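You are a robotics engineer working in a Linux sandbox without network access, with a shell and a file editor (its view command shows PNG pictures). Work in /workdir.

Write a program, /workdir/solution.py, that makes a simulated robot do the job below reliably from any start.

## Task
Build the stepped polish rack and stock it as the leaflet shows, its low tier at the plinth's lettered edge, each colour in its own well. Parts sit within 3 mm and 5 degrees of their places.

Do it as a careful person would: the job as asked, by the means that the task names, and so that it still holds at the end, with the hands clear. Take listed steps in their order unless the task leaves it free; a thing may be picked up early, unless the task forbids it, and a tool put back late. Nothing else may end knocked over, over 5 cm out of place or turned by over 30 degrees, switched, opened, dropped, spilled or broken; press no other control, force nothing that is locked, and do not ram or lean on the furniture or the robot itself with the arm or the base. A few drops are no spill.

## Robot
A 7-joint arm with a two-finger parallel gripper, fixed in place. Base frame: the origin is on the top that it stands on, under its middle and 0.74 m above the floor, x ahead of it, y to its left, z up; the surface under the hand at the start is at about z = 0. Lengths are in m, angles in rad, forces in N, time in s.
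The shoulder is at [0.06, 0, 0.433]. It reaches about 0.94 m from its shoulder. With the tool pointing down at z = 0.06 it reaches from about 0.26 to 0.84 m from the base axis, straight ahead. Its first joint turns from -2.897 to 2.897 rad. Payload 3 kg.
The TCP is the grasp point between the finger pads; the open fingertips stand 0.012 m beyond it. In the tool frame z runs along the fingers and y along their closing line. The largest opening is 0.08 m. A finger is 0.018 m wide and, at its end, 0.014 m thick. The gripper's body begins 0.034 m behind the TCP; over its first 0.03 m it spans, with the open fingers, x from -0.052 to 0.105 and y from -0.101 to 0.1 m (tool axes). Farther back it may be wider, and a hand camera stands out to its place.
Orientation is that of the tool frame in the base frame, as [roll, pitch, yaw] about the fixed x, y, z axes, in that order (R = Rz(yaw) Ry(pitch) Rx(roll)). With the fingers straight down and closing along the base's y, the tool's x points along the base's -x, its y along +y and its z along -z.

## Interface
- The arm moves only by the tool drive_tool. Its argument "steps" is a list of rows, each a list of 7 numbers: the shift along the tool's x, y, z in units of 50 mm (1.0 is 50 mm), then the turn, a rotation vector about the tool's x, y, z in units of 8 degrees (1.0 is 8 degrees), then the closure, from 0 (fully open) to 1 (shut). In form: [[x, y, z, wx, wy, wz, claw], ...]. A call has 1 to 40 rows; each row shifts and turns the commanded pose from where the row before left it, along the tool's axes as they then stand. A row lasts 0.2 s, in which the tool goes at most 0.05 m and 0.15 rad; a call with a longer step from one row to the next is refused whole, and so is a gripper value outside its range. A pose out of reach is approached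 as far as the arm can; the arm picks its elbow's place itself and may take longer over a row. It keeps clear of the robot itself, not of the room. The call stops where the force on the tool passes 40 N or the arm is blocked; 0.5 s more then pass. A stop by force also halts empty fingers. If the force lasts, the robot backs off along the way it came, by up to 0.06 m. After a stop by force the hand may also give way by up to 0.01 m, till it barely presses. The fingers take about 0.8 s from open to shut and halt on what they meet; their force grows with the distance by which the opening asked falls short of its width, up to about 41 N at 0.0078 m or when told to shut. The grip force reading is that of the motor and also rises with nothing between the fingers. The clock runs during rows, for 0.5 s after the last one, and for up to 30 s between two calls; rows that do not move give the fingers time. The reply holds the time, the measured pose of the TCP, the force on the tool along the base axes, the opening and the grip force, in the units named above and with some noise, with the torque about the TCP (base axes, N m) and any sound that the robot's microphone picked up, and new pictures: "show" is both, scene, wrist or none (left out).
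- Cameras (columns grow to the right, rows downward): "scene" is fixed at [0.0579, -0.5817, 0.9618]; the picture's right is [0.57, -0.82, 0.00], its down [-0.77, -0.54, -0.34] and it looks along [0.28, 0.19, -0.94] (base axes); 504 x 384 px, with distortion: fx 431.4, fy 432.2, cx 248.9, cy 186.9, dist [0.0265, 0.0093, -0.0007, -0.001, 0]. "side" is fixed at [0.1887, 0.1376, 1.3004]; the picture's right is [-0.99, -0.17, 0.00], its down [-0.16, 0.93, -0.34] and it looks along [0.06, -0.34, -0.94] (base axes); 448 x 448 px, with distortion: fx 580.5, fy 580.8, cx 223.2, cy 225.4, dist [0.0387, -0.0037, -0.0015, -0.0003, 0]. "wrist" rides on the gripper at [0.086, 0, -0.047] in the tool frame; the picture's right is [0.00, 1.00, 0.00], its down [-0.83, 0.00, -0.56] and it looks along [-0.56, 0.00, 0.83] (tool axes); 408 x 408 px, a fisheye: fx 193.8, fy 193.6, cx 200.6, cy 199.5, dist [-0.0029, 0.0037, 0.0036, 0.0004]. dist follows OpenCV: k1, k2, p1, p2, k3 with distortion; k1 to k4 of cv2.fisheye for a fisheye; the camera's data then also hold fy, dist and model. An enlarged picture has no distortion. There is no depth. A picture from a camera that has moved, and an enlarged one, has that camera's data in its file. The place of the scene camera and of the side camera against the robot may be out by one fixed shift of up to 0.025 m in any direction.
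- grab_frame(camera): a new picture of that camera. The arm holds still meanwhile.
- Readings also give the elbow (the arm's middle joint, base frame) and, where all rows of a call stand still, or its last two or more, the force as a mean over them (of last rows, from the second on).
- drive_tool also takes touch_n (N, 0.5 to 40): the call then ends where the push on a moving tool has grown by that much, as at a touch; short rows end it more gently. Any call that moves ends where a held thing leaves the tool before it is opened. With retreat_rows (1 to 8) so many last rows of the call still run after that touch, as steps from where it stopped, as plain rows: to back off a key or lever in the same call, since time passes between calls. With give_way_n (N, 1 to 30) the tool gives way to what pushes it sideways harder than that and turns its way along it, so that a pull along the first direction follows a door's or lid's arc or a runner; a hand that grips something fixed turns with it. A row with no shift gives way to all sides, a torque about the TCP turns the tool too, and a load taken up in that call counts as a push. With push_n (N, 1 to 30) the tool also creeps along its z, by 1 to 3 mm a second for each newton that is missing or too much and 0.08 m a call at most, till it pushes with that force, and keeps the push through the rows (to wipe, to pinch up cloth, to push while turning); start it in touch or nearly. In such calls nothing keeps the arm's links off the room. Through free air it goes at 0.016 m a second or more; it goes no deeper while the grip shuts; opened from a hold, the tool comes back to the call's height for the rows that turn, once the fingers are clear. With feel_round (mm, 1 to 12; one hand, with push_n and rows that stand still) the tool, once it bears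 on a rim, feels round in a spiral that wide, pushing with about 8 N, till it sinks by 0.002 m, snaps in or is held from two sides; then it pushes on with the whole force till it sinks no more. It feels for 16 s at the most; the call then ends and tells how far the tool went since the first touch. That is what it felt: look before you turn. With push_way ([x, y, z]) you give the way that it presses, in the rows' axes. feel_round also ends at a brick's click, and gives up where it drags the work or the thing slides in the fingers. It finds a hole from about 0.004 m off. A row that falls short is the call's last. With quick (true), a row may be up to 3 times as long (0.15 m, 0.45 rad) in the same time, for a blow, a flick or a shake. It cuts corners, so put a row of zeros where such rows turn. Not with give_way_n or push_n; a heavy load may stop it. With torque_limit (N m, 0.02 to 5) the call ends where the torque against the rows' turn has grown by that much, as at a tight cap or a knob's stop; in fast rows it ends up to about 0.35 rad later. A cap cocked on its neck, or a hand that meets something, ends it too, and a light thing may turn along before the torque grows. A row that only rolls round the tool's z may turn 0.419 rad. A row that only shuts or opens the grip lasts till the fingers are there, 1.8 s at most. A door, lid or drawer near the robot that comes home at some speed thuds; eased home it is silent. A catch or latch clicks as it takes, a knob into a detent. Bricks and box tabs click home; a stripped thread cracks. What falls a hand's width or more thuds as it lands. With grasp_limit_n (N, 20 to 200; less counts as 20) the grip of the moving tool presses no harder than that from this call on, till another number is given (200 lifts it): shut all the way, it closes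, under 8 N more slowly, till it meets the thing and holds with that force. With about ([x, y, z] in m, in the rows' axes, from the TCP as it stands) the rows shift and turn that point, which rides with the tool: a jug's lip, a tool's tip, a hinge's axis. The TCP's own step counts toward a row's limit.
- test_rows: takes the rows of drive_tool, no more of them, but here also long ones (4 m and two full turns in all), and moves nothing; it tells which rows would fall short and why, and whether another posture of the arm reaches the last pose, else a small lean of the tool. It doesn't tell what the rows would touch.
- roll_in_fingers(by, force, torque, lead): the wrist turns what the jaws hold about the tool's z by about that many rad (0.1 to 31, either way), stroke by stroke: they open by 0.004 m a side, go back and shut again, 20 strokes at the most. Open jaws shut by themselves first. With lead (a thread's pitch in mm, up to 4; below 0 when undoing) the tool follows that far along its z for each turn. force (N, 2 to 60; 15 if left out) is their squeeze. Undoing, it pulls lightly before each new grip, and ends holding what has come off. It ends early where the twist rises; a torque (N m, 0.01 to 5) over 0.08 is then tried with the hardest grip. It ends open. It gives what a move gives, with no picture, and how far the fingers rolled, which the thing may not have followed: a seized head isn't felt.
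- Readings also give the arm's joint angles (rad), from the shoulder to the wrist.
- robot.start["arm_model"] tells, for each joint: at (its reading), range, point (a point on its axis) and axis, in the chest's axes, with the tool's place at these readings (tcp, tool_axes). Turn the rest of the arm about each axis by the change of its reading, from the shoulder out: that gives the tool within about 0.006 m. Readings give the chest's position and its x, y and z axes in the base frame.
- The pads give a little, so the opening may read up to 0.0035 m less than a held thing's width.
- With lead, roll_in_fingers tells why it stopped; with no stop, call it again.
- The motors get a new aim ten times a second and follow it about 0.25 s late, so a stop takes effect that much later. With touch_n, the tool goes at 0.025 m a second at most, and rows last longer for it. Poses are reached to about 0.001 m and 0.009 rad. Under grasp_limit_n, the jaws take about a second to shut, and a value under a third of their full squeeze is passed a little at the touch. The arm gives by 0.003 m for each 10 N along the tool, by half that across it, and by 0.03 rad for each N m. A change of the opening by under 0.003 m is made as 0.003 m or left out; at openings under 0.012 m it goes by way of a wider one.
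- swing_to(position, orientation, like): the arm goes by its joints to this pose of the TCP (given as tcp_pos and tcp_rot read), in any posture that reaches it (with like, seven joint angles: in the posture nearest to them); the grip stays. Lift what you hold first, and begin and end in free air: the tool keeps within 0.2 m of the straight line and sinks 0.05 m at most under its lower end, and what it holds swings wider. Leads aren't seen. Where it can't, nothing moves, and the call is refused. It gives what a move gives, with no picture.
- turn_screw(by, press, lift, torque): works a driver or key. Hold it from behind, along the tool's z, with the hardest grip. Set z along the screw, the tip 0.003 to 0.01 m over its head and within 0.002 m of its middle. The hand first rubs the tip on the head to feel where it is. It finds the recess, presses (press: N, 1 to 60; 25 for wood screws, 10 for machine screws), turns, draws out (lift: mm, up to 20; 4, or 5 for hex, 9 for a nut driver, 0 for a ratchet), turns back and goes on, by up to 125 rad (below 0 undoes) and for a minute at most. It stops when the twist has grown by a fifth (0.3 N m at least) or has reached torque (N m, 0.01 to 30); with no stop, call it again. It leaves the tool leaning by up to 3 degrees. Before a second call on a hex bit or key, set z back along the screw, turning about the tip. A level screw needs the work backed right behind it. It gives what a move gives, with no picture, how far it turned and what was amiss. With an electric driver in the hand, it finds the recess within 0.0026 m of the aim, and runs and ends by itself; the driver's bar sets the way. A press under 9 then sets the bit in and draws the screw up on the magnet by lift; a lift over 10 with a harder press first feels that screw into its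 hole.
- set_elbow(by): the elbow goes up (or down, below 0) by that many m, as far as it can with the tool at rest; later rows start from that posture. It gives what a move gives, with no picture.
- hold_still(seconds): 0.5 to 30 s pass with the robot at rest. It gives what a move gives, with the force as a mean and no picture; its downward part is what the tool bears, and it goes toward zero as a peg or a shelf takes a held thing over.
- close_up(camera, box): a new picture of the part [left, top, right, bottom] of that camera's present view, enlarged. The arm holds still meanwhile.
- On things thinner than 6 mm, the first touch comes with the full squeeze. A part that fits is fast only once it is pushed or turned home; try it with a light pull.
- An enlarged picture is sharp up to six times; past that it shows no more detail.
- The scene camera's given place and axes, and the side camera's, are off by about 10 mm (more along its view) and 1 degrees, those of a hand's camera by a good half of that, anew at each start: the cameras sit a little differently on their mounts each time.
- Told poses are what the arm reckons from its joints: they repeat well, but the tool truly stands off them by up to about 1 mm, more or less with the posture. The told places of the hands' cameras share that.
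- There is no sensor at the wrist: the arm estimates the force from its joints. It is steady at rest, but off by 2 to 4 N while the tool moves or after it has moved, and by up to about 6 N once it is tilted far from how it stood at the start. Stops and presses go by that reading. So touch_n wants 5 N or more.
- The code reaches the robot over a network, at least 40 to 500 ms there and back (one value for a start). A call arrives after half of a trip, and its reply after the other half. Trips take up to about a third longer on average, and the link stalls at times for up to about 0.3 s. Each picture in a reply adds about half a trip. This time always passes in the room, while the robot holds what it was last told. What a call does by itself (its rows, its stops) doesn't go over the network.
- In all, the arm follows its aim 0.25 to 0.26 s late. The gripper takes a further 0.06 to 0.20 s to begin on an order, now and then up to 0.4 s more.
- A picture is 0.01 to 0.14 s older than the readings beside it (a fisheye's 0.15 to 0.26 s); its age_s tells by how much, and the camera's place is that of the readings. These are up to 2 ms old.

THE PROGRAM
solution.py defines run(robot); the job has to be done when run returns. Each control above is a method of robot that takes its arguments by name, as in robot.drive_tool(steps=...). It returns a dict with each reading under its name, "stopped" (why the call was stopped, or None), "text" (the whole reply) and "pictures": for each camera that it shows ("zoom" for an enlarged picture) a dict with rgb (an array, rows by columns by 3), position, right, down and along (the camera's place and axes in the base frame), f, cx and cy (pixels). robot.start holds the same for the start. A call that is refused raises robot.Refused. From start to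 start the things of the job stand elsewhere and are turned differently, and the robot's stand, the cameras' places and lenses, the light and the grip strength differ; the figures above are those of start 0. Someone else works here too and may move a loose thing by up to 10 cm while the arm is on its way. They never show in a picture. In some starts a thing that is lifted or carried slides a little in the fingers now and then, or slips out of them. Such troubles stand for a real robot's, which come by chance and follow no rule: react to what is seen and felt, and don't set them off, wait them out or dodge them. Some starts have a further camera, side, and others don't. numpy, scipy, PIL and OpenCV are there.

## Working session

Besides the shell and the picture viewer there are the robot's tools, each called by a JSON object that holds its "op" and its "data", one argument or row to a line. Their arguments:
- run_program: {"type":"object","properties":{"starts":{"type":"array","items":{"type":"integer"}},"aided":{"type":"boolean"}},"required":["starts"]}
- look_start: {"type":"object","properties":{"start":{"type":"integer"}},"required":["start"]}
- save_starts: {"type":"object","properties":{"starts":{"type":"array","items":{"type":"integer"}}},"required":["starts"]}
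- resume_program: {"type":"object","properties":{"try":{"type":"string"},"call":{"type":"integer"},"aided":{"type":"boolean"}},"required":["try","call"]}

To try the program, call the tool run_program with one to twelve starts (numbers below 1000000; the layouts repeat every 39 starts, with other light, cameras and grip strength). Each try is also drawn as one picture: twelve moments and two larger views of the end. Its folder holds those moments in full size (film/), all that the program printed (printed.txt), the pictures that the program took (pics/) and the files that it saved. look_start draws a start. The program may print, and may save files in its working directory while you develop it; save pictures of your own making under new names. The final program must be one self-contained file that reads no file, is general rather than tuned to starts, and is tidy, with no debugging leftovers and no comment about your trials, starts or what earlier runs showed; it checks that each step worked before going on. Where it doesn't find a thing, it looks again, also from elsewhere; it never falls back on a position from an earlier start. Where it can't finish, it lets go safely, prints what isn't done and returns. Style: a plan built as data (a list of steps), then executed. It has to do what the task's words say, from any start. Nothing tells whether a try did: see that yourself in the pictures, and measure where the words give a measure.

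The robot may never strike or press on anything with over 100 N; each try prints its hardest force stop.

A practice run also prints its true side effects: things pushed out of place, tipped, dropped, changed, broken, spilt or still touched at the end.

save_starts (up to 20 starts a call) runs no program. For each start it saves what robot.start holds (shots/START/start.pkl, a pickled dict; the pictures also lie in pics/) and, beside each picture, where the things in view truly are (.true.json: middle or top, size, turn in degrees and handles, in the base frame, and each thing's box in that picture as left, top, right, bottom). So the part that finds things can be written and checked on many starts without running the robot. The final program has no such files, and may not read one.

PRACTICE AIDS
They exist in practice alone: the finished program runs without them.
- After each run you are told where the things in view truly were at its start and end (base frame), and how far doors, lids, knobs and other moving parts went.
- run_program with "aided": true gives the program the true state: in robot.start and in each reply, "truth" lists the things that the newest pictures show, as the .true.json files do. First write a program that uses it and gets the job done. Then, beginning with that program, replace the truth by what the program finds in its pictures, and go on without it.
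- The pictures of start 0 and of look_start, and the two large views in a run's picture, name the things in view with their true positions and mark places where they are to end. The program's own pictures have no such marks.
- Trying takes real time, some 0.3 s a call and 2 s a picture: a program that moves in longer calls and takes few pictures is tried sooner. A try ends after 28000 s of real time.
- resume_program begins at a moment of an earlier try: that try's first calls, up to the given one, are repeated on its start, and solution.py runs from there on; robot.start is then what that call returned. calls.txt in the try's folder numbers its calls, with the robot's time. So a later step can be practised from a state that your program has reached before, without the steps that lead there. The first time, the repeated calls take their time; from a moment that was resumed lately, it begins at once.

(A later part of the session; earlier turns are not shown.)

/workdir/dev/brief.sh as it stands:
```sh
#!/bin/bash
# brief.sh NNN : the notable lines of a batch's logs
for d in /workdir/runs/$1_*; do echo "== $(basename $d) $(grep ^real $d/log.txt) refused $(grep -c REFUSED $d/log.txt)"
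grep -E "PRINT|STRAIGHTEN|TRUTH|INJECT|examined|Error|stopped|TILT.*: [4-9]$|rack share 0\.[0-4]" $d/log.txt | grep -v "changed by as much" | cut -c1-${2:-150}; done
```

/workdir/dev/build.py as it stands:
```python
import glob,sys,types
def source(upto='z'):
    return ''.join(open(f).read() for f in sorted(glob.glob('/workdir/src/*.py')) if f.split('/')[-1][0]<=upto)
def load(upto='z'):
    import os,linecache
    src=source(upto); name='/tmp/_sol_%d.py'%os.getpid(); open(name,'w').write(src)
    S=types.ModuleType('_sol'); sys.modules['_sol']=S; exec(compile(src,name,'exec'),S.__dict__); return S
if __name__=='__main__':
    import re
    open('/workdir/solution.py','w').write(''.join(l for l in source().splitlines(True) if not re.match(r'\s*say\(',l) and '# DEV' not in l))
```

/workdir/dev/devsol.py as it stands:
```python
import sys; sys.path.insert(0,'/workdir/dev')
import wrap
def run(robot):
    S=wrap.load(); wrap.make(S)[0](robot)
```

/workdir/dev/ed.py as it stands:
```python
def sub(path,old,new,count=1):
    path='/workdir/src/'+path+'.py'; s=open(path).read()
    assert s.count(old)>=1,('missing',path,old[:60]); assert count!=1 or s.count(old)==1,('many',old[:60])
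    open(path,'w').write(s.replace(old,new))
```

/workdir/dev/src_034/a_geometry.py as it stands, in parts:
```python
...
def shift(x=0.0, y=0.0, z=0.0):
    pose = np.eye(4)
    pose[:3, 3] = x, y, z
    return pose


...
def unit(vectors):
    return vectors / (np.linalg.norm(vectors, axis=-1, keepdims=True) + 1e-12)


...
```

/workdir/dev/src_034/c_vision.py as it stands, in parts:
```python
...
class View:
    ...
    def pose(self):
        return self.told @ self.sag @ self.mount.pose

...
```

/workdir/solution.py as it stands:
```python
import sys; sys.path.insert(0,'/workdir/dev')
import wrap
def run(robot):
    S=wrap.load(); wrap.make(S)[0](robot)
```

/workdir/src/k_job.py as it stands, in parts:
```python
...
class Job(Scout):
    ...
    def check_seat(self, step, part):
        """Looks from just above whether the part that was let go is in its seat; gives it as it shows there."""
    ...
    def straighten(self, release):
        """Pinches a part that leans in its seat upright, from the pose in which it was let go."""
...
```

{"op": "run_program", "data": {
  "starts": [128,143,125,147,140],
  "aided": true
}}

```text
start 128: the program ran to its end; ended at 1008 s after 623 calls; force stops 0; side effects: none; picture: runs/036_start128/film.png
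truly, at the start (base frame, m): rack plinth middle [0.323, -0.127, 0.01], turned -170.0 degrees; stepped side middle [0.394, 0.158, 0.066], turned -174.0 degrees; stepped side middle [0.444, 0.163, 0.066], turned -174.0 degrees; rack tier middle [0.193, 0.138, 0.016], turned -84.0 degrees; guard rail middle [0.38, -0.38, 0.026], turned -90.0 degrees; gel polish middle [0.207, -0.38, 0.042], turned -90.0 degrees; gel polish middle [0.337, -0.466, 0.042], turned -43.0 degrees; gel polish middle [0.265, -0.314, 0.042], turned -90.0 degrees; rack tier middle [0.267, 0.145, 0.016], turned -84.0 degrees; guard rail middle [0.415, -0.38, 0.026], turned -90.0 degrees; gel polish middle [0.265, -0.446, 0.042], turned -90.0 degrees; gel polish middle [0.207, -0.314, 0.042], turned -90.0 degrees; gel polish middle [0.323, -0.38, 0.042], turned -90.0 degrees; rack tier middle [0.34, 0.153, 0.016], turned -84.0 degrees; guard rail middle [0.45, -0.38, 0.026], turned -90.0 degrees; gel polish middle [0.265, -0.38, 0.042], turned -90.0 degrees
truly, at the end (base frame, m): rack plinth middle [0.323, -0.127, 0.01], turned -170.0 degrees; stepped side middle [0.407, -0.112, 0.065], turned -170.0 degrees; stepped side middle [0.24, -0.142, 0.065], turned -170.0 degrees; rack tier middle [0.332, -0.176, 0.118], turned -170.0 degrees; guard rail middle [0.312, -0.061, 0.063], turned -170.0 degrees; gel polish middle [0.362, -0.073, 0.079], turned -125.0 degrees; gel polish middle [0.316, -0.081, 0.079], turned 26.0 degrees; gel polish middle [0.27, -0.09, 0.079], turned 102.0 degrees; rack tier middle [0.324, -0.127, 0.084], turned -170.0 degrees; guard rail middle [0.321, -0.111, 0.098], turned 10.0 degrees; gel polish middle [0.371, -0.122, 0.114], turned -79.0 degrees; gel polish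 middle [0.325, -0.13, 0.114], turned -64.0 degrees; gel polish middle [0.278, -0.139, 0.114], turned -97.0 degrees; rack tier middle [0.315, -0.077, 0.049], turned -170.0 degrees; guard rail middle [0.33, -0.161, 0.133], turned 10.0 degrees; gel polish middle [0.38, -0.172, 0.149], turned -54.0 degrees
middle tier: the part is not where it was
rail of the low tier: the part slipped out of the fingers
rail of the low tier: the part is not where it was
The rack is built and stocked.

start 143: the program ran to its end; ended at 833 s after 539 calls; force stops 0; side effects: none; picture: runs/036_start143/film.png
truly, at the start (base frame, m): rack plinth middle [0.345, -0.211, 0.01], turned -159.0 degrees; stepped side middle [0.405, 0.06, 0.066], turned -180.0 degrees; stepped side middle [0.455, 0.06, 0.066], turned -180.0 degrees; rack tier middle [0.203, 0.06, 0.016], turned -90.0 degrees; guard rail middle [0.38, -0.48, 0.026], turned -90.0 degrees; gel polish middle [0.078, -0.448, 0.034], turned 123.0 degrees; gel polish middle [0.343, -0.525, 0.042], turned -99.0 degrees; gel polish middle [0.225, -0.425, 0.042], turned -64.0 degrees; rack tier middle [0.277, 0.06, 0.016], turned -90.0 degrees; guard rail middle [0.415, -0.48, 0.026], turned -90.0 degrees; gel polish middle [0.27, -0.531, 0.042], turned 55.0 degrees; gel polish middle [0.141, -0.402, 0.034], turned -11.0 degrees; gel polish middle [0.33, -0.447, 0.042], turned 85.0 degrees; rack tier middle [0.351, 0.06, 0.016], turned -90.0 degrees; guard rail middle [0.45, -0.48, 0.026], turned -90.0 degrees; gel polish middle [0.265, -0.48, 0.042], turned -90.0 degrees
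truly, at the end (base frame, m): rack plinth middle [0.345, -0.211, 0.01], turned -159.0 degrees; stepped side middle [0.424, -0.18, 0.065], turned -159.0 degrees; stepped side middle [0.266, -0.242, 0.065], turned -159.0 degrees; rack tier middle [0.363, -0.257, 0.118], turned -158.0 degrees; guard rail middle [0.32, -0.149, 0.063], turned 22.0 degrees; gel polish middle [0.371, -0.15, 0.079], turned 83.0 degrees; gel polish middle [0.327, -0.168, 0.079], turned -2.0 degrees; gel polish middle [0.283, -0.186, 0.079], turned -57.0 degrees; rack tier middle [0.345, -0.211, 0.084], turned -158.0 degrees; guard rail middle [0.338, -0.196, 0.098], turned -158.0 degrees; gel polish middle [0.39, -0.197, 0.114], turned 110.0 degrees; gel polish middle [0.345, -0.214, 0.114], turned 101.0 degrees; gel polish middle [0.302, -0.232, 0.114], turned 135.0 degrees; rack tier middle [0.326, -0.164, 0.049], turned -158.0 degrees; guard rail middle [0.356, -0.242, 0.133], turned 22.0 degrees; gel polish middle [0.407, -0.243, 0.149], turned -66.0 degrees
top tier: the fingers did not close on the part
The rack is built and stocked.

start 125: the program ran to its end; ended at 796 s after 525 calls; force stops 0; side effects: none; picture: runs/036_start125/film.png
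truly, at the start (base frame, m): rack plinth middle [0.326, -0.123, 0.01], turned -89.0 degrees; stepped side middle [0.386, 0.154, 0.066], turned 173.0 degrees; stepped side middle [0.435, 0.148, 0.066], turned 173.0 degrees; rack tier middle [0.185, 0.177, 0.016], turned -97.0 degrees; guard rail middle [0.38, -0.38, 0.026], turned -90.0 degrees; gel polish middle [0.194, -0.372, 0.042], turned 13.0 degrees; gel polish middle [0.321, -0.472, 0.042], turned -105.0 degrees; gel polish middle [0.265, -0.314, 0.042], turned -90.0 degrees; rack tier middle [0.258, 0.169, 0.016], turned -97.0 degrees; guard rail middle [0.415, -0.38, 0.026], turned -90.0 degrees; gel polish middle [0.265, -0.446, 0.042], turned -90.0 degrees; gel polish middle [0.207, -0.314, 0.042], turned -90.0 degrees; gel polish middle [0.319, -0.362, 0.042], turned 72.0 degrees; rack tier middle [0.332, 0.16, 0.016], turned -97.0 degrees; guard rail middle [0.45, -0.38, 0.026], turned -90.0 degrees; gel polish middle [0.265, -0.38, 0.042], turned -90.0 degrees
truly, at the end (base frame, m): rack plinth middle [0.338, -0.123, 0.01], turned -90.0 degrees; stepped side middle [0.339, -0.208, 0.065], turned -90.0 degrees; stepped side middle [0.338, -0.038, 0.065], turned -90.0 degrees; rack tier middle [0.389, -0.123, 0.118], turned -89.0 degrees; guard rail middle [0.323, -0.124, 0.098], turned -90.0 degrees; gel polish middle [0.292, -0.076, 0.079], turned -61.0 degrees; gel polish middle [0.292, -0.124, 0.079], turned -55.0 degrees; gel polish middle [0.293, -0.17, 0.079], turned -13.0 degrees; rack tier middle [0.339, -0.124, 0.084], turned -89.0 degrees; guard rail middle [0.272, -0.124, 0.063], turned 90.0 degrees; gel polish middle [0.341, -0.077, 0.114], turned 18.0 degrees; gel polish middle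 [0.343, -0.124, 0.114], turned -16.0 degrees; gel polish middle [0.343, -0.171, 0.114], turned -63.0 degrees; rack tier middle [0.288, -0.123, 0.049], turned -90.0 degrees; guard rail middle [0.373, -0.124, 0.133], turned -90.0 degrees; gel polish middle [0.393, -0.077, 0.149], turned -87.0 degrees
The rack is built and stocked.

start 147: the program ran to its end; ended at 875 s after 584 calls; force stops 0; side effects: none; picture: runs/036_start147/film.png
truly, at the start (base frame, m): rack plinth middle [0.27, 0.218, 0.01], turned 139.0 degrees; stepped side middle [0.094, 0.456, 0.066], turned -134.0 degrees; stepped side middle [0.129, 0.492, 0.066], turned -134.0 degrees; rack tier middle [-0.045, 0.31, 0.016], turned -44.0 degrees; guard rail middle [0.467, 0.071, 0.026], turned -45.0 degrees; gel polish middle [0.344, -0.052, 0.042], turned -45.0 degrees; gel polish middle [0.473, -0.016, 0.042], turned -45.0 degrees; gel polish middle [0.327, -0.002, 0.042], turned -40.0 degrees; rack tier middle [0.006, 0.363, 0.016], turned -44.0 degrees; guard rail middle [0.492, 0.096, 0.026], turned -45.0 degrees; gel polish middle [0.432, -0.057, 0.042], turned -45.0 degrees; gel polish middle [0.25, -0.096, 0.014], turned -68.0 degrees; gel polish middle [0.443, 0.032, 0.042], turned 163.0 degrees; rack tier middle [0.057, 0.417, 0.016], turned -44.0 degrees; guard rail middle [0.516, 0.12, 0.026], turned -45.0 degrees; gel polish middle [0.385, -0.011, 0.042], turned -45.0 degrees
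truly, at the end (base frame, m): rack plinth middle [0.27, 0.218, 0.01], turned 139.0 degrees; stepped side middle [0.335, 0.163, 0.065], turned 139.0 degrees; stepped side middle [0.206, 0.274, 0.065], turned 139.0 degrees; rack tier middle [0.271, 0.219, 0.084], turned 139.0 degrees; guard rail middle [0.281, 0.231, 0.098], turned -41.0 degrees; gel polish middle [0.335, 0.223, 0.079], turned 19.0 degrees; gel polish middle [0.3, 0.254, 0.079], turned 20.0 degrees; gel polish middle [0.265, 0.285, 0.079], turned 38.0 degrees; rack tier middle [0.303, 0.256, 0.049], turned 139.0 degrees; guard rail middle [0.313, 0.268, 0.063], turned -41.0 degrees; gel polish middle [0.303, 0.185, 0.114], turned 4.0 degrees; gel polish middle [0.268, 0.217, 0.114], turned 26.0 degrees; gel polish middle [0.233, 0.247, 0.114], turned -130.0 degrees; rack tier middle [0.237, 0.18, 0.118], turned 139.0 degrees; guard rail middle [0.247, 0.193, 0.133], turned 139.0 degrees; gel polish middle [0.27, 0.147, 0.149], turned 8.0 degrees
rail of the low tier: the part slipped out of the fingers
The rack is built and stocked.

start 140: the program ran to its end; ended at 1105 s after 586 calls; force stops 0; side effects: none; picture: runs/036_start140/film.png
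truly, at the start (base frame, m): rack plinth middle [0.32, -0.12, 0.01], turned 157.0 degrees; stepped side middle [0.384, 0.153, 0.066], turned 175.0 degrees; stepped side middle [0.433, 0.149, 0.066], turned 175.0 degrees; rack tier middle [0.182, 0.17, 0.016], turned -95.0 degrees; guard rail middle [0.38, -0.38, 0.026], turned -90.0 degrees; gel polish middle [0.091, -0.368, 0.034], turned 94.0 degrees; gel polish middle [0.323, -0.446, 0.042], turned -90.0 degrees; gel polish middle [0.255, -0.33, 0.042], turned -63.0 degrees; rack tier middle [0.256, 0.164, 0.016], turned -95.0 degrees; guard rail middle [0.415, -0.38, 0.026], turned -90.0 degrees; gel polish middle [0.255, -0.467, 0.042], turned -144.0 degrees; gel polish middle [0.188, -0.31, 0.042], turned -23.0 degrees; gel polish middle [0.34, -0.403, 0.042], turned -176.0 degrees; rack tier middle [0.33, 0.158, 0.016], turned -95.0 degrees; guard rail middle [0.45, -0.38, 0.026], turned -90.0 degrees; gel polish middle [0.265, -0.38, 0.042], turned -90.0 degrees
truly, at the end (base frame, m): rack plinth middle [0.32, -0.12, 0.01], turned 157.0 degrees; stepped side middle [0.242, -0.087, 0.065], turned 157.0 degrees; stepped side middle [0.398, -0.153, 0.065], turned 157.0 degrees; rack tier middle [0.301, -0.167, 0.118], turned 157.0 degrees; guard rail middle [0.327, -0.106, 0.098], turned 157.0 degrees; gel polish middle [0.381, -0.097, 0.079], turned -110.0 degrees; gel polish middle [0.338, -0.078, 0.079], turned 174.0 degrees; gel polish middle [0.295, -0.061, 0.079], turned 50.0 degrees; rack tier middle [0.34, -0.075, 0.049], turned 157.0 degrees; guard rail middle [0.346, -0.06, 0.063], turned -23.0 degrees; gel polish middle [0.362, -0.142, 0.114], turned 167.0 degrees; gel polish middle [0.318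, -0.125, 0.114], turned -41.0 degrees; gel polish middle [0.276, -0.106, 0.114], turned -18.0 degrees; rack tier middle [0.32, -0.121, 0.084], turned 157.0 degrees; guard rail middle [0.308, -0.153, 0.133], turned 157.0 degrees; gel polish middle [0.342, -0.189, 0.149], turned -110.0 degrees
orange bottle: the part slipped out of the fingers
The rack is built and stocked.
```

```bash
cd /workdir; dev/brief.sh 036 170; for r in runs/036_*; do grep "lowered: short" $r/log.txt | awk '{printf "%s ", $3}'; for h in 63 98 133; do grep "TILT of rail at $h" $r/log.txt 2>/dev/null| tail -1 | awk '{printf " tilt %s", $NF}'; done; echo; done
```

```text
== 036_start125 real 1157 s, cpu 237, rss 745 MB, clock 796, calls 524 refused 1
PRINT The rack is built and stocked.
== 036_start128 real 1377 s, cpu 300, rss 744 MB, clock 1008, calls 620 refused 3
PRINT middle tier: the part is not where it was
   #199 drive_tool t=400 F=[1.3, -1.0, -0.2] w=0.0 stopped in row 3: the held thing left the tool; the commanded pose is now the me at [0.381, -0.3942, 0.1595] ['heard: t
PRINT rail of the low tier: the part slipped out of the fingers
   examined [ 395.57 -380.32   23.26] [-0.    1.    0.01] 0.76 574
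   TRUTH guard rail [ 395. -381.   23.] yaw -90.0 tilt 90 [0.02, 0.025] nearest known 1 mm
   TRUTH guard rail [ 416. -380.   26.] yaw -90.0 tilt 4 [0.008, 0.045] nearest known 1 mm
PRINT rail of the low tier: the part is not where it was
   examined [ 395.73 -174.57  115.1 ] [-0.    0.03  1.  ] 0.67 675
   TRUTH guard rail [ 416. -380.   26.] yaw -90.0 tilt 4 [0.008, 0.045] nearest known 1 mm
   #281 TILT of rail at 133: 7
PRINT The rack is built and stocked.
== 036_start140 real 1388 s, cpu 266, rss 733 MB, clock 1104, calls 584 refused 2
   #316 drive_tool t=633 F=[0.1, 0.2, 0.4] w=0.0 stopped in row 3: the held thing left the tool; the commanded pose is now the me at [0.322, -0.4464, 0.1746] ['heard: thu
PRINT orange bottle: the part slipped out of the fingers
   examined [ 367.64 -452.1    25.89] [-0.09  0.98  0.16] 0.88 506
   TRUTH gel polish [ 368. -452.   27.] yaw -96.0 tilt 81 [0.006, 0.047] nearest known 1 mm
PRINT The rack is built and stocked.
== 036_start143 real 1105 s, cpu 183, rss 681 MB, clock 833, calls 539 refused 0
PRINT top tier: the fingers did not close on the part
   #243 TILT of rail at 98: 5
   STRAIGHTEN
PRINT The rack is built and stocked.
== 036_start147 real 1144 s, cpu 226, rss 688 MB, clock 875, calls 581 refused 3
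   #175 drive_tool t=338 F=[-2.3, 0.8, 0.7] w=0.0 stopped in row 4: the held thing left the tool; the commanded pose is now the me at [0.4804, 0.1073, 0.0697] []
PRINT rail of the low tier: the part slipped out of the fingers
PRINT The rack is built and stocked.
0.8 1.3 0.8 0.1 0.5 2.9 -0.6 -0.6 -0.3 -1.8 0.8 -0.0 0.1 -0.8 0.4 0.9 0.6  tilt 0 tilt 0 tilt 0
1.0 1.0 -0.2 0.1 -0.3 -5.9 6.5 -0.3 -0.9 2.0 1.1 0.1 -0.1 -0.5 -0.7 0.3 0.0 -0.2  tilt 0 tilt 0 tilt 0
0.9 0.8 0.0 0.4 0.5 0.5 -0.6 -0.2 -0.6 -0.1 -1.5 0.5 -0.5 -0.7 -0.3 -0.0 0.2 1.4 0.1  tilt 0 tilt 0 tilt 0
0.9 1.0 0.0 0.5 0.6 1.1 -0.3 -0.3 -0.5 -0.2 0.8 -0.5 -1.0 -0.3 0.0 0.1 0.2  tilt 0 tilt 0 tilt 0
1.0 1.2 0.6 0.5 0.2 1.8 0.2 0.5 -0.3 0.3 -0.4 0.1 1.4 -0.8 -0.3 0.3 -0.2 -0.1 0.3  tilt 0 tilt 0 tilt 0
```

View /workdir/runs/036_start128/film.png

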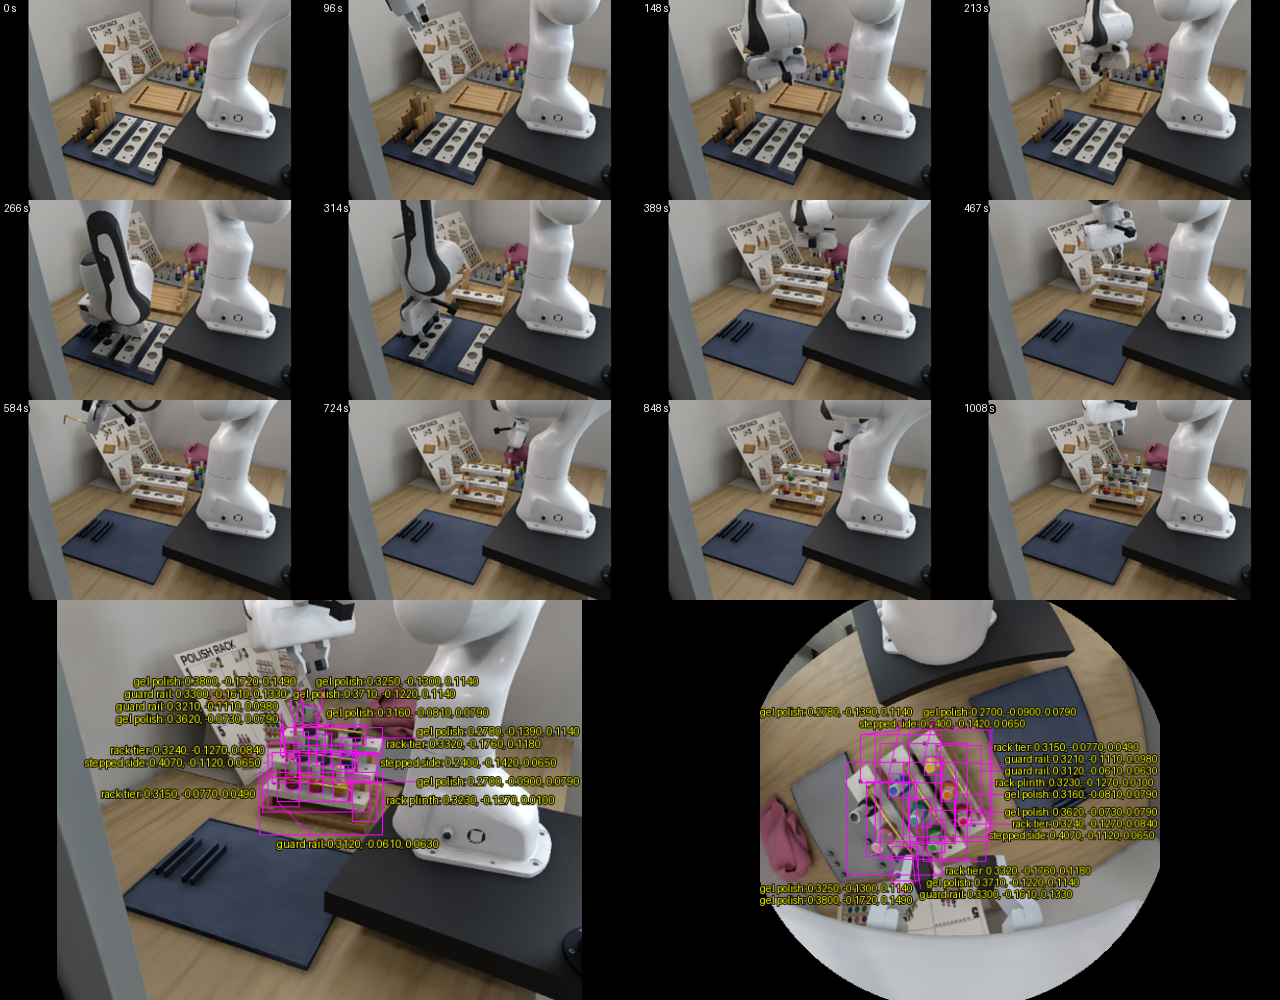

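{"op": "run_program", "data": {
  "starts": [156,157,159,160,161],
  "aided": true
}}

```text
start 156: the program ran to its end; ended at 748 s after 552 calls; force stops 0; side effects: none; picture: runs/037_start156/film.png
truly, at the start (base frame, m): rack plinth middle [0.336, -0.321, 0.01], turned 80.0 degrees; stepped side middle [0.393, -0.045, 0.066], turned 178.0 degrees; stepped side middle [0.443, -0.047, 0.066], turned 178.0 degrees; rack tier middle [0.191, -0.036, 0.016], turned -92.0 degrees; guard rail middle [0.38, -0.58, 0.026], turned -90.0 degrees; gel polish middle [0.113, -0.644, 0.034], turned -50.0 degrees; gel polish middle [0.323, -0.646, 0.042], turned -90.0 degrees; gel polish middle [0.255, -0.515, 0.042], turned 93.0 degrees; rack tier middle [0.265, -0.039, 0.016], turned -92.0 degrees; guard rail middle [0.415, -0.58, 0.026], turned -90.0 degrees; gel polish middle [0.265, -0.646, 0.042], turned -90.0 degrees; gel polish middle [0.079, -0.515, 0.034], turned -29.0 degrees; gel polish middle [0.323, -0.58, 0.042], turned -90.0 degrees; rack tier middle [0.339, -0.043, 0.016], turned -92.0 degrees; guard rail middle [0.45, -0.58, 0.026], turned -90.0 degrees; gel polish middle [0.238, -0.573, 0.042], turned 47.0 degrees
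truly, at the end (base frame, m): rack plinth middle [0.336, -0.321, 0.01], turned 80.0 degrees; stepped side middle [0.322, -0.405, 0.065], turned 80.0 degrees; stepped side middle [0.351, -0.237, 0.065], turned 80.0 degrees; rack tier middle [0.287, -0.313, 0.118], turned 80.0 degrees; guard rail middle [0.402, -0.332, 0.063], turned -100.0 degrees; gel polish middle [0.373, -0.375, 0.079], turned 119.0 degrees; gel polish middle [0.382, -0.329, 0.079], turned 112.0 degrees; gel polish middle [0.39, -0.282, 0.079], turned 145.0 degrees; rack tier middle [0.336, -0.321, 0.084], turned 80.0 degrees; guard rail middle [0.352, -0.323, 0.098], turned -100.0 degrees; gel polish middle [0.324, -0.367, 0.114], turned 140.0 degrees; gel polish middle [0.332, -0.321, 0.114], turned 68.0 degrees; gel polish middle [0.341, -0.274, 0.114], turned -41.0 degrees; rack tier middle [0.386, -0.329, 0.049], turned 80.0 degrees; guard rail middle [0.303, -0.315, 0.133], turned -100.0 degrees; gel polish middle [0.274, -0.358, 0.149], turned 69.0 degrees
The rack is built and stocked.

start 157: the program ran to its end; ended at 766 s after 528 calls; force stops 0; side effects: none; picture: runs/037_start157/film.png
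truly, at the start (base frame, m): rack plinth middle [0.312, -0.124, 0.01], turned -86.0 degrees; stepped side middle [0.394, 0.156, 0.066], turned 166.0 degrees; stepped side middle [0.442, 0.143, 0.066], turned 166.0 degrees; rack tier middle [0.198, 0.206, 0.016], turned -104.0 degrees; guard rail middle [0.38, -0.38, 0.026], turned -90.0 degrees; gel polish middle [0.207, -0.38, 0.042], turned -90.0 degrees; gel polish middle [0.323, -0.427, 0.042], turned 151.0 degrees; gel polish middle [0.238, -0.326, 0.042], turned 129.0 degrees; rack tier middle [0.27, 0.188, 0.016], turned -104.0 degrees; guard rail middle [0.415, -0.38, 0.026], turned -90.0 degrees; gel polish middle [0.265, -0.446, 0.042], turned -90.0 degrees; gel polish middle [0.109, -0.318, 0.034], turned -65.0 degrees; gel polish middle [0.323, -0.38, 0.042], turned -90.0 degrees; rack tier middle [0.342, 0.169, 0.016], turned -104.0 degrees; guard rail middle [0.45, -0.38, 0.026], turned -90.0 degrees; gel polish middle [0.265, -0.38, 0.042], turned -90.0 degrees
truly, at the end (base frame, m): rack plinth middle [0.334, -0.122, 0.01], turned -86.0 degrees; stepped side middle [0.341, -0.207, 0.065], turned -86.0 degrees; stepped side middle [0.328, -0.038, 0.065], turned -86.0 degrees; rack tier middle [0.384, -0.119, 0.118], turned -86.0 degrees; guard rail middle [0.27, -0.128, 0.063], turned 94.0 degrees; gel polish middle [0.285, -0.08, 0.079], turned -143.0 degrees; gel polish middle [0.289, -0.126, 0.079], turned 125.0 degrees; gel polish middle [0.293, -0.173, 0.079], turned 91.0 degrees; rack tier middle [0.334, -0.123, 0.084], turned -86.0 degrees; guard rail middle [0.318, -0.124, 0.098], turned -86.0 degrees; gel polish middle [0.334, -0.076, 0.114], turned -173.0 degrees; gel polish middle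 [0.338, -0.123, 0.114], turned 50.0 degrees; gel polish middle [0.341, -0.17, 0.114], turned -44.0 degrees; rack tier middle [0.285, -0.126, 0.049], turned -86.0 degrees; guard rail middle [0.368, -0.121, 0.133], turned -86.0 degrees; gel polish middle [0.384, -0.073, 0.149], turned 5.0 degrees
The rack is built and stocked.

start 159: the program ran to its end; ended at 1102 s after 676 calls; force stops 0; side effects: none; picture: runs/037_start159/film.png
truly, at the start (base frame, m): rack plinth middle [0.335, -0.233, 0.01], turned -81.0 degrees; stepped side middle [0.39, 0.054, 0.066], turned -180.0 degrees; stepped side middle [0.44, 0.054, 0.066], turned -180.0 degrees; rack tier middle [0.188, 0.052, 0.016], turned -90.0 degrees; guard rail middle [0.383, -0.484, 0.026], turned -88.0 degrees; gel polish middle [0.069, -0.509, 0.034], turned 144.0 degrees; gel polish middle [0.329, -0.552, 0.042], turned -88.0 degrees; gel polish middle [0.266, -0.422, 0.042], turned -88.0 degrees; rack tier middle [0.262, 0.053, 0.016], turned -90.0 degrees; guard rail middle [0.418, -0.482, 0.026], turned -88.0 degrees; gel polish middle [0.271, -0.554, 0.042], turned -88.0 degrees; gel polish middle [0.196, -0.458, 0.042], turned -158.0 degrees; gel polish middle [0.329, -0.469, 0.042], turned 94.0 degrees; rack tier middle [0.336, 0.053, 0.016], turned -90.0 degrees; guard rail middle [0.453, -0.481, 0.026], turned -88.0 degrees; gel polish middle [0.269, -0.488, 0.042], turned -88.0 degrees
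truly, at the end (base frame, m): rack plinth middle [0.336, -0.233, 0.01], turned -81.0 degrees; stepped side middle [0.322, -0.149, 0.065], turned -81.0 degrees; stepped side middle [0.35, -0.317, 0.065], turned -81.0 degrees; rack tier middle [0.385, -0.225, 0.118], turned -80.0 degrees; guard rail middle [0.321, -0.236, 0.098], turned -81.0 degrees; gel polish middle [0.284, -0.195, 0.079], turned 86.0 degrees; gel polish middle [0.291, -0.241, 0.079], turned -29.0 degrees; gel polish middle [0.299, -0.287, 0.079], turned -64.0 degrees; rack tier middle [0.337, -0.233, 0.084], turned -81.0 degrees; guard rail middle [0.272, -0.244, 0.063], turned 100.0 degrees; gel polish middle [0.333, -0.186, 0.114], turned -3.0 degrees; gel polish middle [0.341, -0.232, 0.114], turned 31.0 degrees; gel polish middle [0.348, -0.28, 0.114], turned 145.0 degrees; rack tier middle [0.287, -0.241, 0.049], turned -80.0 degrees; guard rail middle [0.369, -0.228, 0.133], turned -80.0 degrees; gel polish middle [0.382, -0.178, 0.149], turned -49.0 degrees
left side: the part slipped out of the fingers
top tier: the part is not where it was
top tier: the part slipped out of the fingers
teal bottle: the part slipped out of the fingers
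teal bottle: the part slipped out of the fingers
The rack is built and stocked.

start 160: the program ran to its end; ended at 886 s after 546 calls; force stops 0; side effects: none; picture: runs/037_start160/film.png
truly, at the start (base frame, m): rack plinth middle [0.326, -0.209, 0.01], turned 75.0 degrees; stepped side middle [0.405, 0.06, 0.066], turned -180.0 degrees; stepped side middle [0.455, 0.06, 0.066], turned -180.0 degrees; rack tier middle [0.203, 0.06, 0.016], turned -90.0 degrees; guard rail middle [0.387, -0.491, 0.026], turned -91.0 degrees; gel polish middle [0.135, -0.465, 0.034], turned -38.0 degrees; gel polish middle [0.298, -0.556, 0.042], turned -4.0 degrees; gel polish middle [0.273, -0.423, 0.042], turned -91.0 degrees; rack tier middle [0.277, 0.06, 0.016], turned -90.0 degrees; guard rail middle [0.422, -0.491, 0.026], turned -91.0 degrees; gel polish middle [0.253, -0.561, 0.042], turned -14.0 degrees; gel polish middle [0.215, -0.422, 0.042], turned -91.0 degrees; gel polish middle [0.356, -0.498, 0.042], turned 85.0 degrees; rack tier middle [0.351, 0.06, 0.016], turned -90.0 degrees; guard rail middle [0.457, -0.492, 0.026], turned -91.0 degrees; gel polish middle [0.231, -0.484, 0.042], turned -160.0 degrees
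truly, at the end (base frame, m): rack plinth middle [0.326, -0.209, 0.01], turned 75.0 degrees; stepped side middle [0.304, -0.291, 0.065], turned 75.0 degrees; stepped side middle [0.347, -0.127, 0.065], turned 75.0 degrees; rack tier middle [0.276, -0.197, 0.118], turned 75.0 degrees; guard rail middle [0.341, -0.213, 0.098], turned -104.0 degrees; gel polish middle [0.359, -0.266, 0.079], turned 143.0 degrees; gel polish middle [0.371, -0.221, 0.079], turned 178.0 degrees; gel polish middle [0.382, -0.175, 0.079], turned -60.0 degrees; rack tier middle [0.374, -0.222, 0.049], turned 76.0 degrees; guard rail middle [0.389, -0.225, 0.063], turned -104.0 degrees; gel polish middle [0.309, -0.254, 0.114], turned -119.0 degrees; gel polish middle [0.321, -0.208, 0.114], turned 2.0 degrees; gel polish middle [0.333, -0.164, 0.114], turned 134.0 degrees; rack tier middle [0.326, -0.209, 0.084], turned 76.0 degrees; guard rail middle [0.291, -0.201, 0.133], turned 75.0 degrees; gel polish middle [0.261, -0.242, 0.149], turned -68.0 degrees
The rack is built and stocked.

start 161: the program ran to its end; ended at 772 s after 516 calls; force stops 0; side effects: none; picture: runs/037_start161/film.png
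truly, at the start (base frame, m): rack plinth middle [0.328, -0.317, 0.01], turned -144.0 degrees; stepped side middle [0.405, -0.04, 0.066], turned -180.0 degrees; stepped side middle [0.455, -0.04, 0.066], turned -180.0 degrees; rack tier middle [0.203, -0.04, 0.016], turned -90.0 degrees; guard rail middle [0.38, -0.58, 0.026], turned -90.0 degrees; gel polish middle [0.128, -0.544, 0.034], turned -88.0 degrees; gel polish middle [0.323, -0.646, 0.042], turned -90.0 degrees; gel polish middle [0.265, -0.514, 0.042], turned -90.0 degrees; rack tier middle [0.277, -0.04, 0.016], turned -90.0 degrees; guard rail middle [0.415, -0.58, 0.026], turned -90.0 degrees; gel polish middle [0.253, -0.658, 0.042], turned -135.0 degrees; gel polish middle [0.207, -0.514, 0.042], turned -90.0 degrees; gel polish middle [0.323, -0.58, 0.042], turned -90.0 degrees; rack tier middle [0.351, -0.04, 0.016], turned -90.0 degrees; guard rail middle [0.45, -0.58, 0.026], turned -90.0 degrees; gel polish middle [0.257, -0.585, 0.042], turned 158.0 degrees
truly, at the end (base frame, m): rack plinth middle [0.328, -0.317, 0.01], turned -144.0 degrees; stepped side middle [0.396, -0.267, 0.065], turned -144.0 degrees; stepped side middle [0.259, -0.367, 0.065], turned -144.0 degrees; rack tier middle [0.357, -0.357, 0.118], turned -144.0 degrees; guard rail middle [0.347, -0.344, 0.133], turned -144.0 degrees; gel polish middle [0.339, -0.252, 0.079], turned -155.0 degrees; gel polish middle [0.301, -0.28, 0.079], turned -51.0 degrees; gel polish middle [0.263, -0.308, 0.079], turned 8.0 degrees; rack tier middle [0.327, -0.318, 0.084], turned -144.0 degrees; guard rail middle [0.317, -0.305, 0.098], turned -144.0 degrees; gel polish middle [0.367, -0.292, 0.114], turned -67.0 degrees; gel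 polish middle [0.33, -0.321, 0.114], turned -37.0 degrees; gel polish middle [0.291, -0.348, 0.114], turned -53.0 degrees; rack tier middle [0.298, -0.277, 0.049], turned -144.0 degrees; guard rail middle [0.289, -0.264, 0.063], turned -144.0 degrees; gel polish middle [0.397, -0.333, 0.149], turned -136.0 degrees
The rack is built and stocked.
```

```bash
cd /workdir; cat >> dev/brief.sh <<'EOF'
for r in /workdir/runs/$1_*; do grep "lowered: short" $r/log.txt | awk '{printf "%s ", $3}'; for h in 63 98 133; do grep "TILT of rail at $h" $r/log.txt 2>/dev/null| tail -1 | awk '{printf " tilt %s", $NF}'; done; echo; done; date
EOF
dev/brief.sh 037 170
```

```text
== 037_start156 real 951 s, cpu 144, rss 687 MB, clock 748, calls 552 refused 0
   #250 TILT of rail at 98: 5
   STRAIGHTEN
   #261 TILT of rail at 98: 5
   STRAIGHTEN
PRINT The rack is built and stocked.
== 037_start157 real 1009 s, cpu 171, rss 735 MB, clock 765, calls 526 refused 2
PRINT The rack is built and stocked.
== 037_start159 real 1294 s, cpu 236, rss 680 MB, clock 1102, calls 673 refused 3
PRINT left side: the part slipped out of the fingers
   examined [ 322.7  -172.96   77.59] [-0. -0.  1.] 0.80 700
PRINT top tier: the part is not where it was
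   #204 drive_tool t=420 F=[-1.0, -0.8, -0.6] w=0.0221 stopped in row 1: the held thing left the tool; the commanded pose is now the me at [0.239, 0.0406, 0.054] []
PRINT top tier: the part slipped out of the fingers
PRINT teal bottle: the part slipped out of the fingers
   examined [ 282.15 -360.     40.66] [-0.15  0.44  0.89] 0.87 495
   TRUTH gel polish [ 282. -360.   40.] yaw -130.0 tilt 28 [0.001, 0.079] nearest known 1 mm
PRINT teal bottle: the part slipped out of the fingers
   examined [313.69  41.45  42.64] [0. 0. 1.] 0.86 537
PRINT The rack is built and stocked.
== 037_start160 real 1039 s, cpu 147, rss 682 MB, clock 886, calls 543 refused 3
   #224 TILT of rail at 63: 4
   STRAIGHTEN
PRINT The rack is built and stocked.
== 037_start161 real 1001 s, cpu 231, rss 842 MB, clock 772, calls 516 refused 0
PRINT The rack is built and stocked.
0.9 1.8 0.3 0.4 -0.3 0.2 -0.5 -0.7 -0.8 -0.1 0.2 0.4 -0.2 -0.2 0.1 0.2 0.2 0.1  tilt 0 tilt 0 tilt 0
1.2 0.9 1.0 0.5 0.6 2.8 0.0 -0.3 0.1 0.3 0.6 0.3 0.1 -0.9 -0.7 0.6 -0.0  tilt 0 tilt 0 tilt 0
2.1 0.5 0.4 0.4 0.2 0.5 0.8 0.4 1.8 -0.7 0.1 -0.8 -0.3 -0.5 0.0 0.8 0.3  tilt 0 tilt 0 tilt 0
10.8 1.3 1.3 0.7 0.2 0.7 1.0 -0.2 -0.2 -1.3 0.2 0.1 0.3 -0.6 -1.0 -0.2 0.3 1.2 -0.0  tilt 0 tilt 0 tilt 0
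1.3 1.3 0.3 0.2 0.3 2.1 -0.8 -1.5 -0.3 -0.2 -0.3 -0.4 0.3 0.1 0.1 0.0 0.3  tilt 0 tilt 0 tilt 0
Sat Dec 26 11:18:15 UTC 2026
```

```bash
cd /workdir; for f in $(grep -l STRAIGHTEN runs/03*/log.txt); do echo $f; grep -E "seated\? rail|STRAIGHTEN|TILT|lowered|is_in|  take" $f | grep -B6 -A4 STRAIGHTEN | cut -c1-120 | grep -v "^--"; done 2>/dev/null | head -130
```

```text
runs/030_start50/log.txt
   seated? rail of the low tier [ -0.03  -0.18  -0.38 -15.33  -8.23  -2.88] 0.96 148
  take #204 t=385 rail  [ 415.92 -380.29   26.45] w 5 tool z [ 0.   -0.09 -1.  ] at [15.   -0.26 31.51] cost 1.3 1.0 [-0
   #226 TILT of rail at 98: 0
   lowered: short -0.1 [0.3, -0.5, 3.2]
   #228 TILT of rail at 98: 6
   seated? rail of the middle tier [ 0.13  0.55 -0.69 96.89  6.45  0.44] 0.88 246
   STRAIGHTEN
   #237 TILT of rail at 98: 1
   #238 TILT of rail at 98: 0
   seated? rail of the middle tier [ 0.34  0.36 -0.73 -1.11 11.55 -1.16] 0.96 262
  take #244 t=437 rail  [ 450.77 -380.19   26.45] w 5 tool z [ 0.   -0.09 -1.  ] at [ 0.   0.  34.5] cost 1.7 1.0 [-0.8 
runs/031_start96/log.txt
  take #177 t=367 rail  [ 449.3  -629.35   26.42] w 5 tool z [ 0.   -0.09 -1.  ] at [15.    0.65 41.97] cost 0.4 1.5 [-1
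   #199 TILT of rail at 63: 1
   lowered: short 0.1 [1.0, -1.6, 2.7]
   is_in False 0.1 [ 0.17  0.64 -0.38] [0.17 0.68 0.02]
   #205 TILT of rail at 63: 6
   seated? rail of the low tier [  0.25   1.2   -0.21 115.34  -4.18  -2.01] 0.97 162
   STRAIGHTEN
   #215 TILT of rail at 63: 1
   #216 TILT of rail at 63: 0
   seated? rail of the low tier [ -0.28  -0.37  -0.46 -27.28  -1.59  -1.95] 0.95 165
  take #223 t=419 rail  [ 416.27 -629.73   26.54] w 5 tool z [ 0.    0.09 -1.  ] at [15.    0.26 31.51] cost 1.2 0.4 [-1
runs/035_start115/log.txt
  take #204 t=368 rail  [ 450.6  -479.28   26.45] w 5 tool z [ 0.    0.09 -1.  ] at [15.   -0.65 41.97] cost 0.5 1.4 [-0
   #220 TILT of rail at 98: 0
   lowered: short 1.4 [1.4, -0.8, -1.0]
   is_in False 1.4 [-0.53  0.11  1.62] [-0.89  0.07  1.99]
   #233 TILT of rail at 63: 5
   seated? rail of the low tier [ -0.3   -0.18   0.03 -76.18   6.85   3.13] 0.87 166
   STRAIGHTEN
   #243 TILT of rail at 63: 2
   #244 TILT of rail at 63: 0
   seated? rail of the low tier [-0.48  0.2  -0.01 20.25  8.12  2.87] 0.89 166
  take #251 t=416 rail  [ 415.88 -480.34   26.77] w 5 tool z [ 0.   -0.09 -1.  ] at [15.   -0.26 31.51] cost 1.0 0.3 [-0
runs/035_start149/log.txt
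  take #296 t=594 rail  [ 412.37 -577.06   26.67] w 5 tool z [ 0.    0.09 -1.  ] at [15.   0.  34.5] cost 0.4 0.2 [-0.96
   #318 TILT of rail at 133: 2
   lowered: short -0.8 [1.6, -0.8, 0.7]
   #319 TILT of rail at 133: 1
   #320 TILT of rail at 133: 6
   seated? rail of the top tier [  0.51  -0.07  -0.32 -88.03 -10.91  -3.96] 0.84 143
   STRAIGHTEN
   #330 TILT of rail at 133: 1
   #331 TILT of rail at 133: 6
   seated? rail of the top tier [  0.46  -0.16  -0.3  -94.41 -10.96  -3.98] 0.84 145
   STRAIGHTEN
   #341 TILT of rail at 133: 1
   #342 TILT of rail at 133: 0
   seated? rail of the top tier [  0.62   0.28  -0.31  13.9  -11.84  -3.2 ] 0.82 142
  take #349 t=650 bottle red [  72.1  -498.85   34.07] w 15 tool z [ 0. -0. -1.] at [ 0.  0. 57.] cost 0.2 0.4 [-1.51  0
runs/036_start143/log.txt
  take #218 t=415 rail  [ 416.12 -480.45   26.55] w 5 tool z [ 0.   -0.09 -1.  ] at [15.   0.  34.5] cost 1.1 0.3 [-0.97
   #233 TILT of rail at 133: 1
   #241 TILT of rail at 98: 2
   lowered: short -0.3 [-2.4, -0.7, 0.5]
   #243 TILT of rail at 98: 5
   seated? rail of the middle tier [ -0.3   -0.22  -0.19 -85.39   8.74   3.02] 0.89 157
   STRAIGHTEN
   #253 TILT of rail at 98: 2
   #254 TILT of rail at 98: 0
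   seated? rail of the middle tier [-0.54  0.19 -0.26 16.03  8.82  2.62] 0.79 161
  take #261 t=466 rail  [ 451.32 -479.84   26.47] w 5 tool z [ 0.   -0.09 -1.  ] at [15.   0.  34.5] cost 2.5 0.3 [-0.93
runs/037_start156/log.txt
  take #227 t=362 rail  [ 416.51 -579.24   26.52] w 5 tool z [ 0.    0.09 -1.  ] at [15.    0.26 31.51] cost 1.1 0.3 [-0
   #241 TILT of rail at 133: 0
   #248 TILT of rail at 98: 1
   lowered: short -0.7 [-0.7, 0.2, 2.4]
   #250 TILT of rail at 98: 5
   seated? rail of the middle tier [-0.54  0.9  -0.1  98.81  9.56  2.76] 0.85 139
   STRAIGHTEN
   #260 TILT of rail at 98: 1
   #261 TILT of rail at 98: 5
   seated? rail of the middle tier [ -0.47   0.91  -0.06 104.27   9.04   2.15] 0.81 140
   STRAIGHTEN
   #271 TILT of rail at 98: 2
   #272 TILT of rail at 98: 0
   seated? rail of the middle tier [-0.25  0.48 -0.11  4.42  8.26  3.63] 0.83 141
  take #279 t=415 rail  [ 451.59 -579.6    26.35] w 5 tool z [ 0.   -0.09 -1.  ] at [15.   0.  34.5] cost 2.2 0.2 [-0.98
runs/037_start160/log.txt
   lowered: short 1.0 [0.6, 3.2, 3.6]
  take #200 t=398 rail  [ 423.77 -489.55   26.51] w 5 tool z [ 0.    0.09 -1.  ] at [15.   -0.65 41.97] cost 0.3 1.4 [-0
   #222 TILT of rail at 63: 0
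   lowered: short -0.2 [0.7, 0.2, 0.6]
   #224 TILT of rail at 63: 4
   seated? rail of the low tier [-0.55  0.92 -0.11 88.21  8.16  3.27] 0.74 144
   STRAIGHTEN
   #234 TILT of rail at 63: 0
   seated? rail of the low tier [-0.09  0.19 -0.13 -5.29  5.25  1.86] 0.74 148
  take #242 t=450 rail  [ 388.2  -488.79   26.47] w 5 tool z [ 0. -0. -1.] at [30.  -0.  31.5] cost 1.8 0.3 [-0.92  0.66
   #257 TILT of rail at 133: 0
```

```bash
cd /workdir/dev && python3 - <<'EOF'
from ed import sub
sub('k_job','''        for _ in range(3):
            if self.check_seat(step, part).lean < 2.2 * DEG or kind is not RAILS:
                break
            self.straighten(release)
''','''        seated = self.check_seat(step, part)
        for _ in range(ATTEMPTS):
            if kind is not RAILS or seated.lean < 2.2 * DEG:
                return
            release = shift(*-0.4 * MM * unit(seated.pose[:2, 2])) @ release
            self.straighten(release)
            seated = self.check_seat(step, part)
        print(f"{step.name}: it leans by {seated.lean / DEG:.0f} degrees")
''')
sub('k_job','''"""Pinches a part that leans in its seat upright, from the pose in which it was let go."""''','''"""Pinches a part that leans in its seat upright, and lets it go again at this pose of the tool."""''')
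EOF
cd ..; python3 dev/build.py && python3 -c "import solution" && cp dev/devsol.py solution.py
```

```text
(no output)
```

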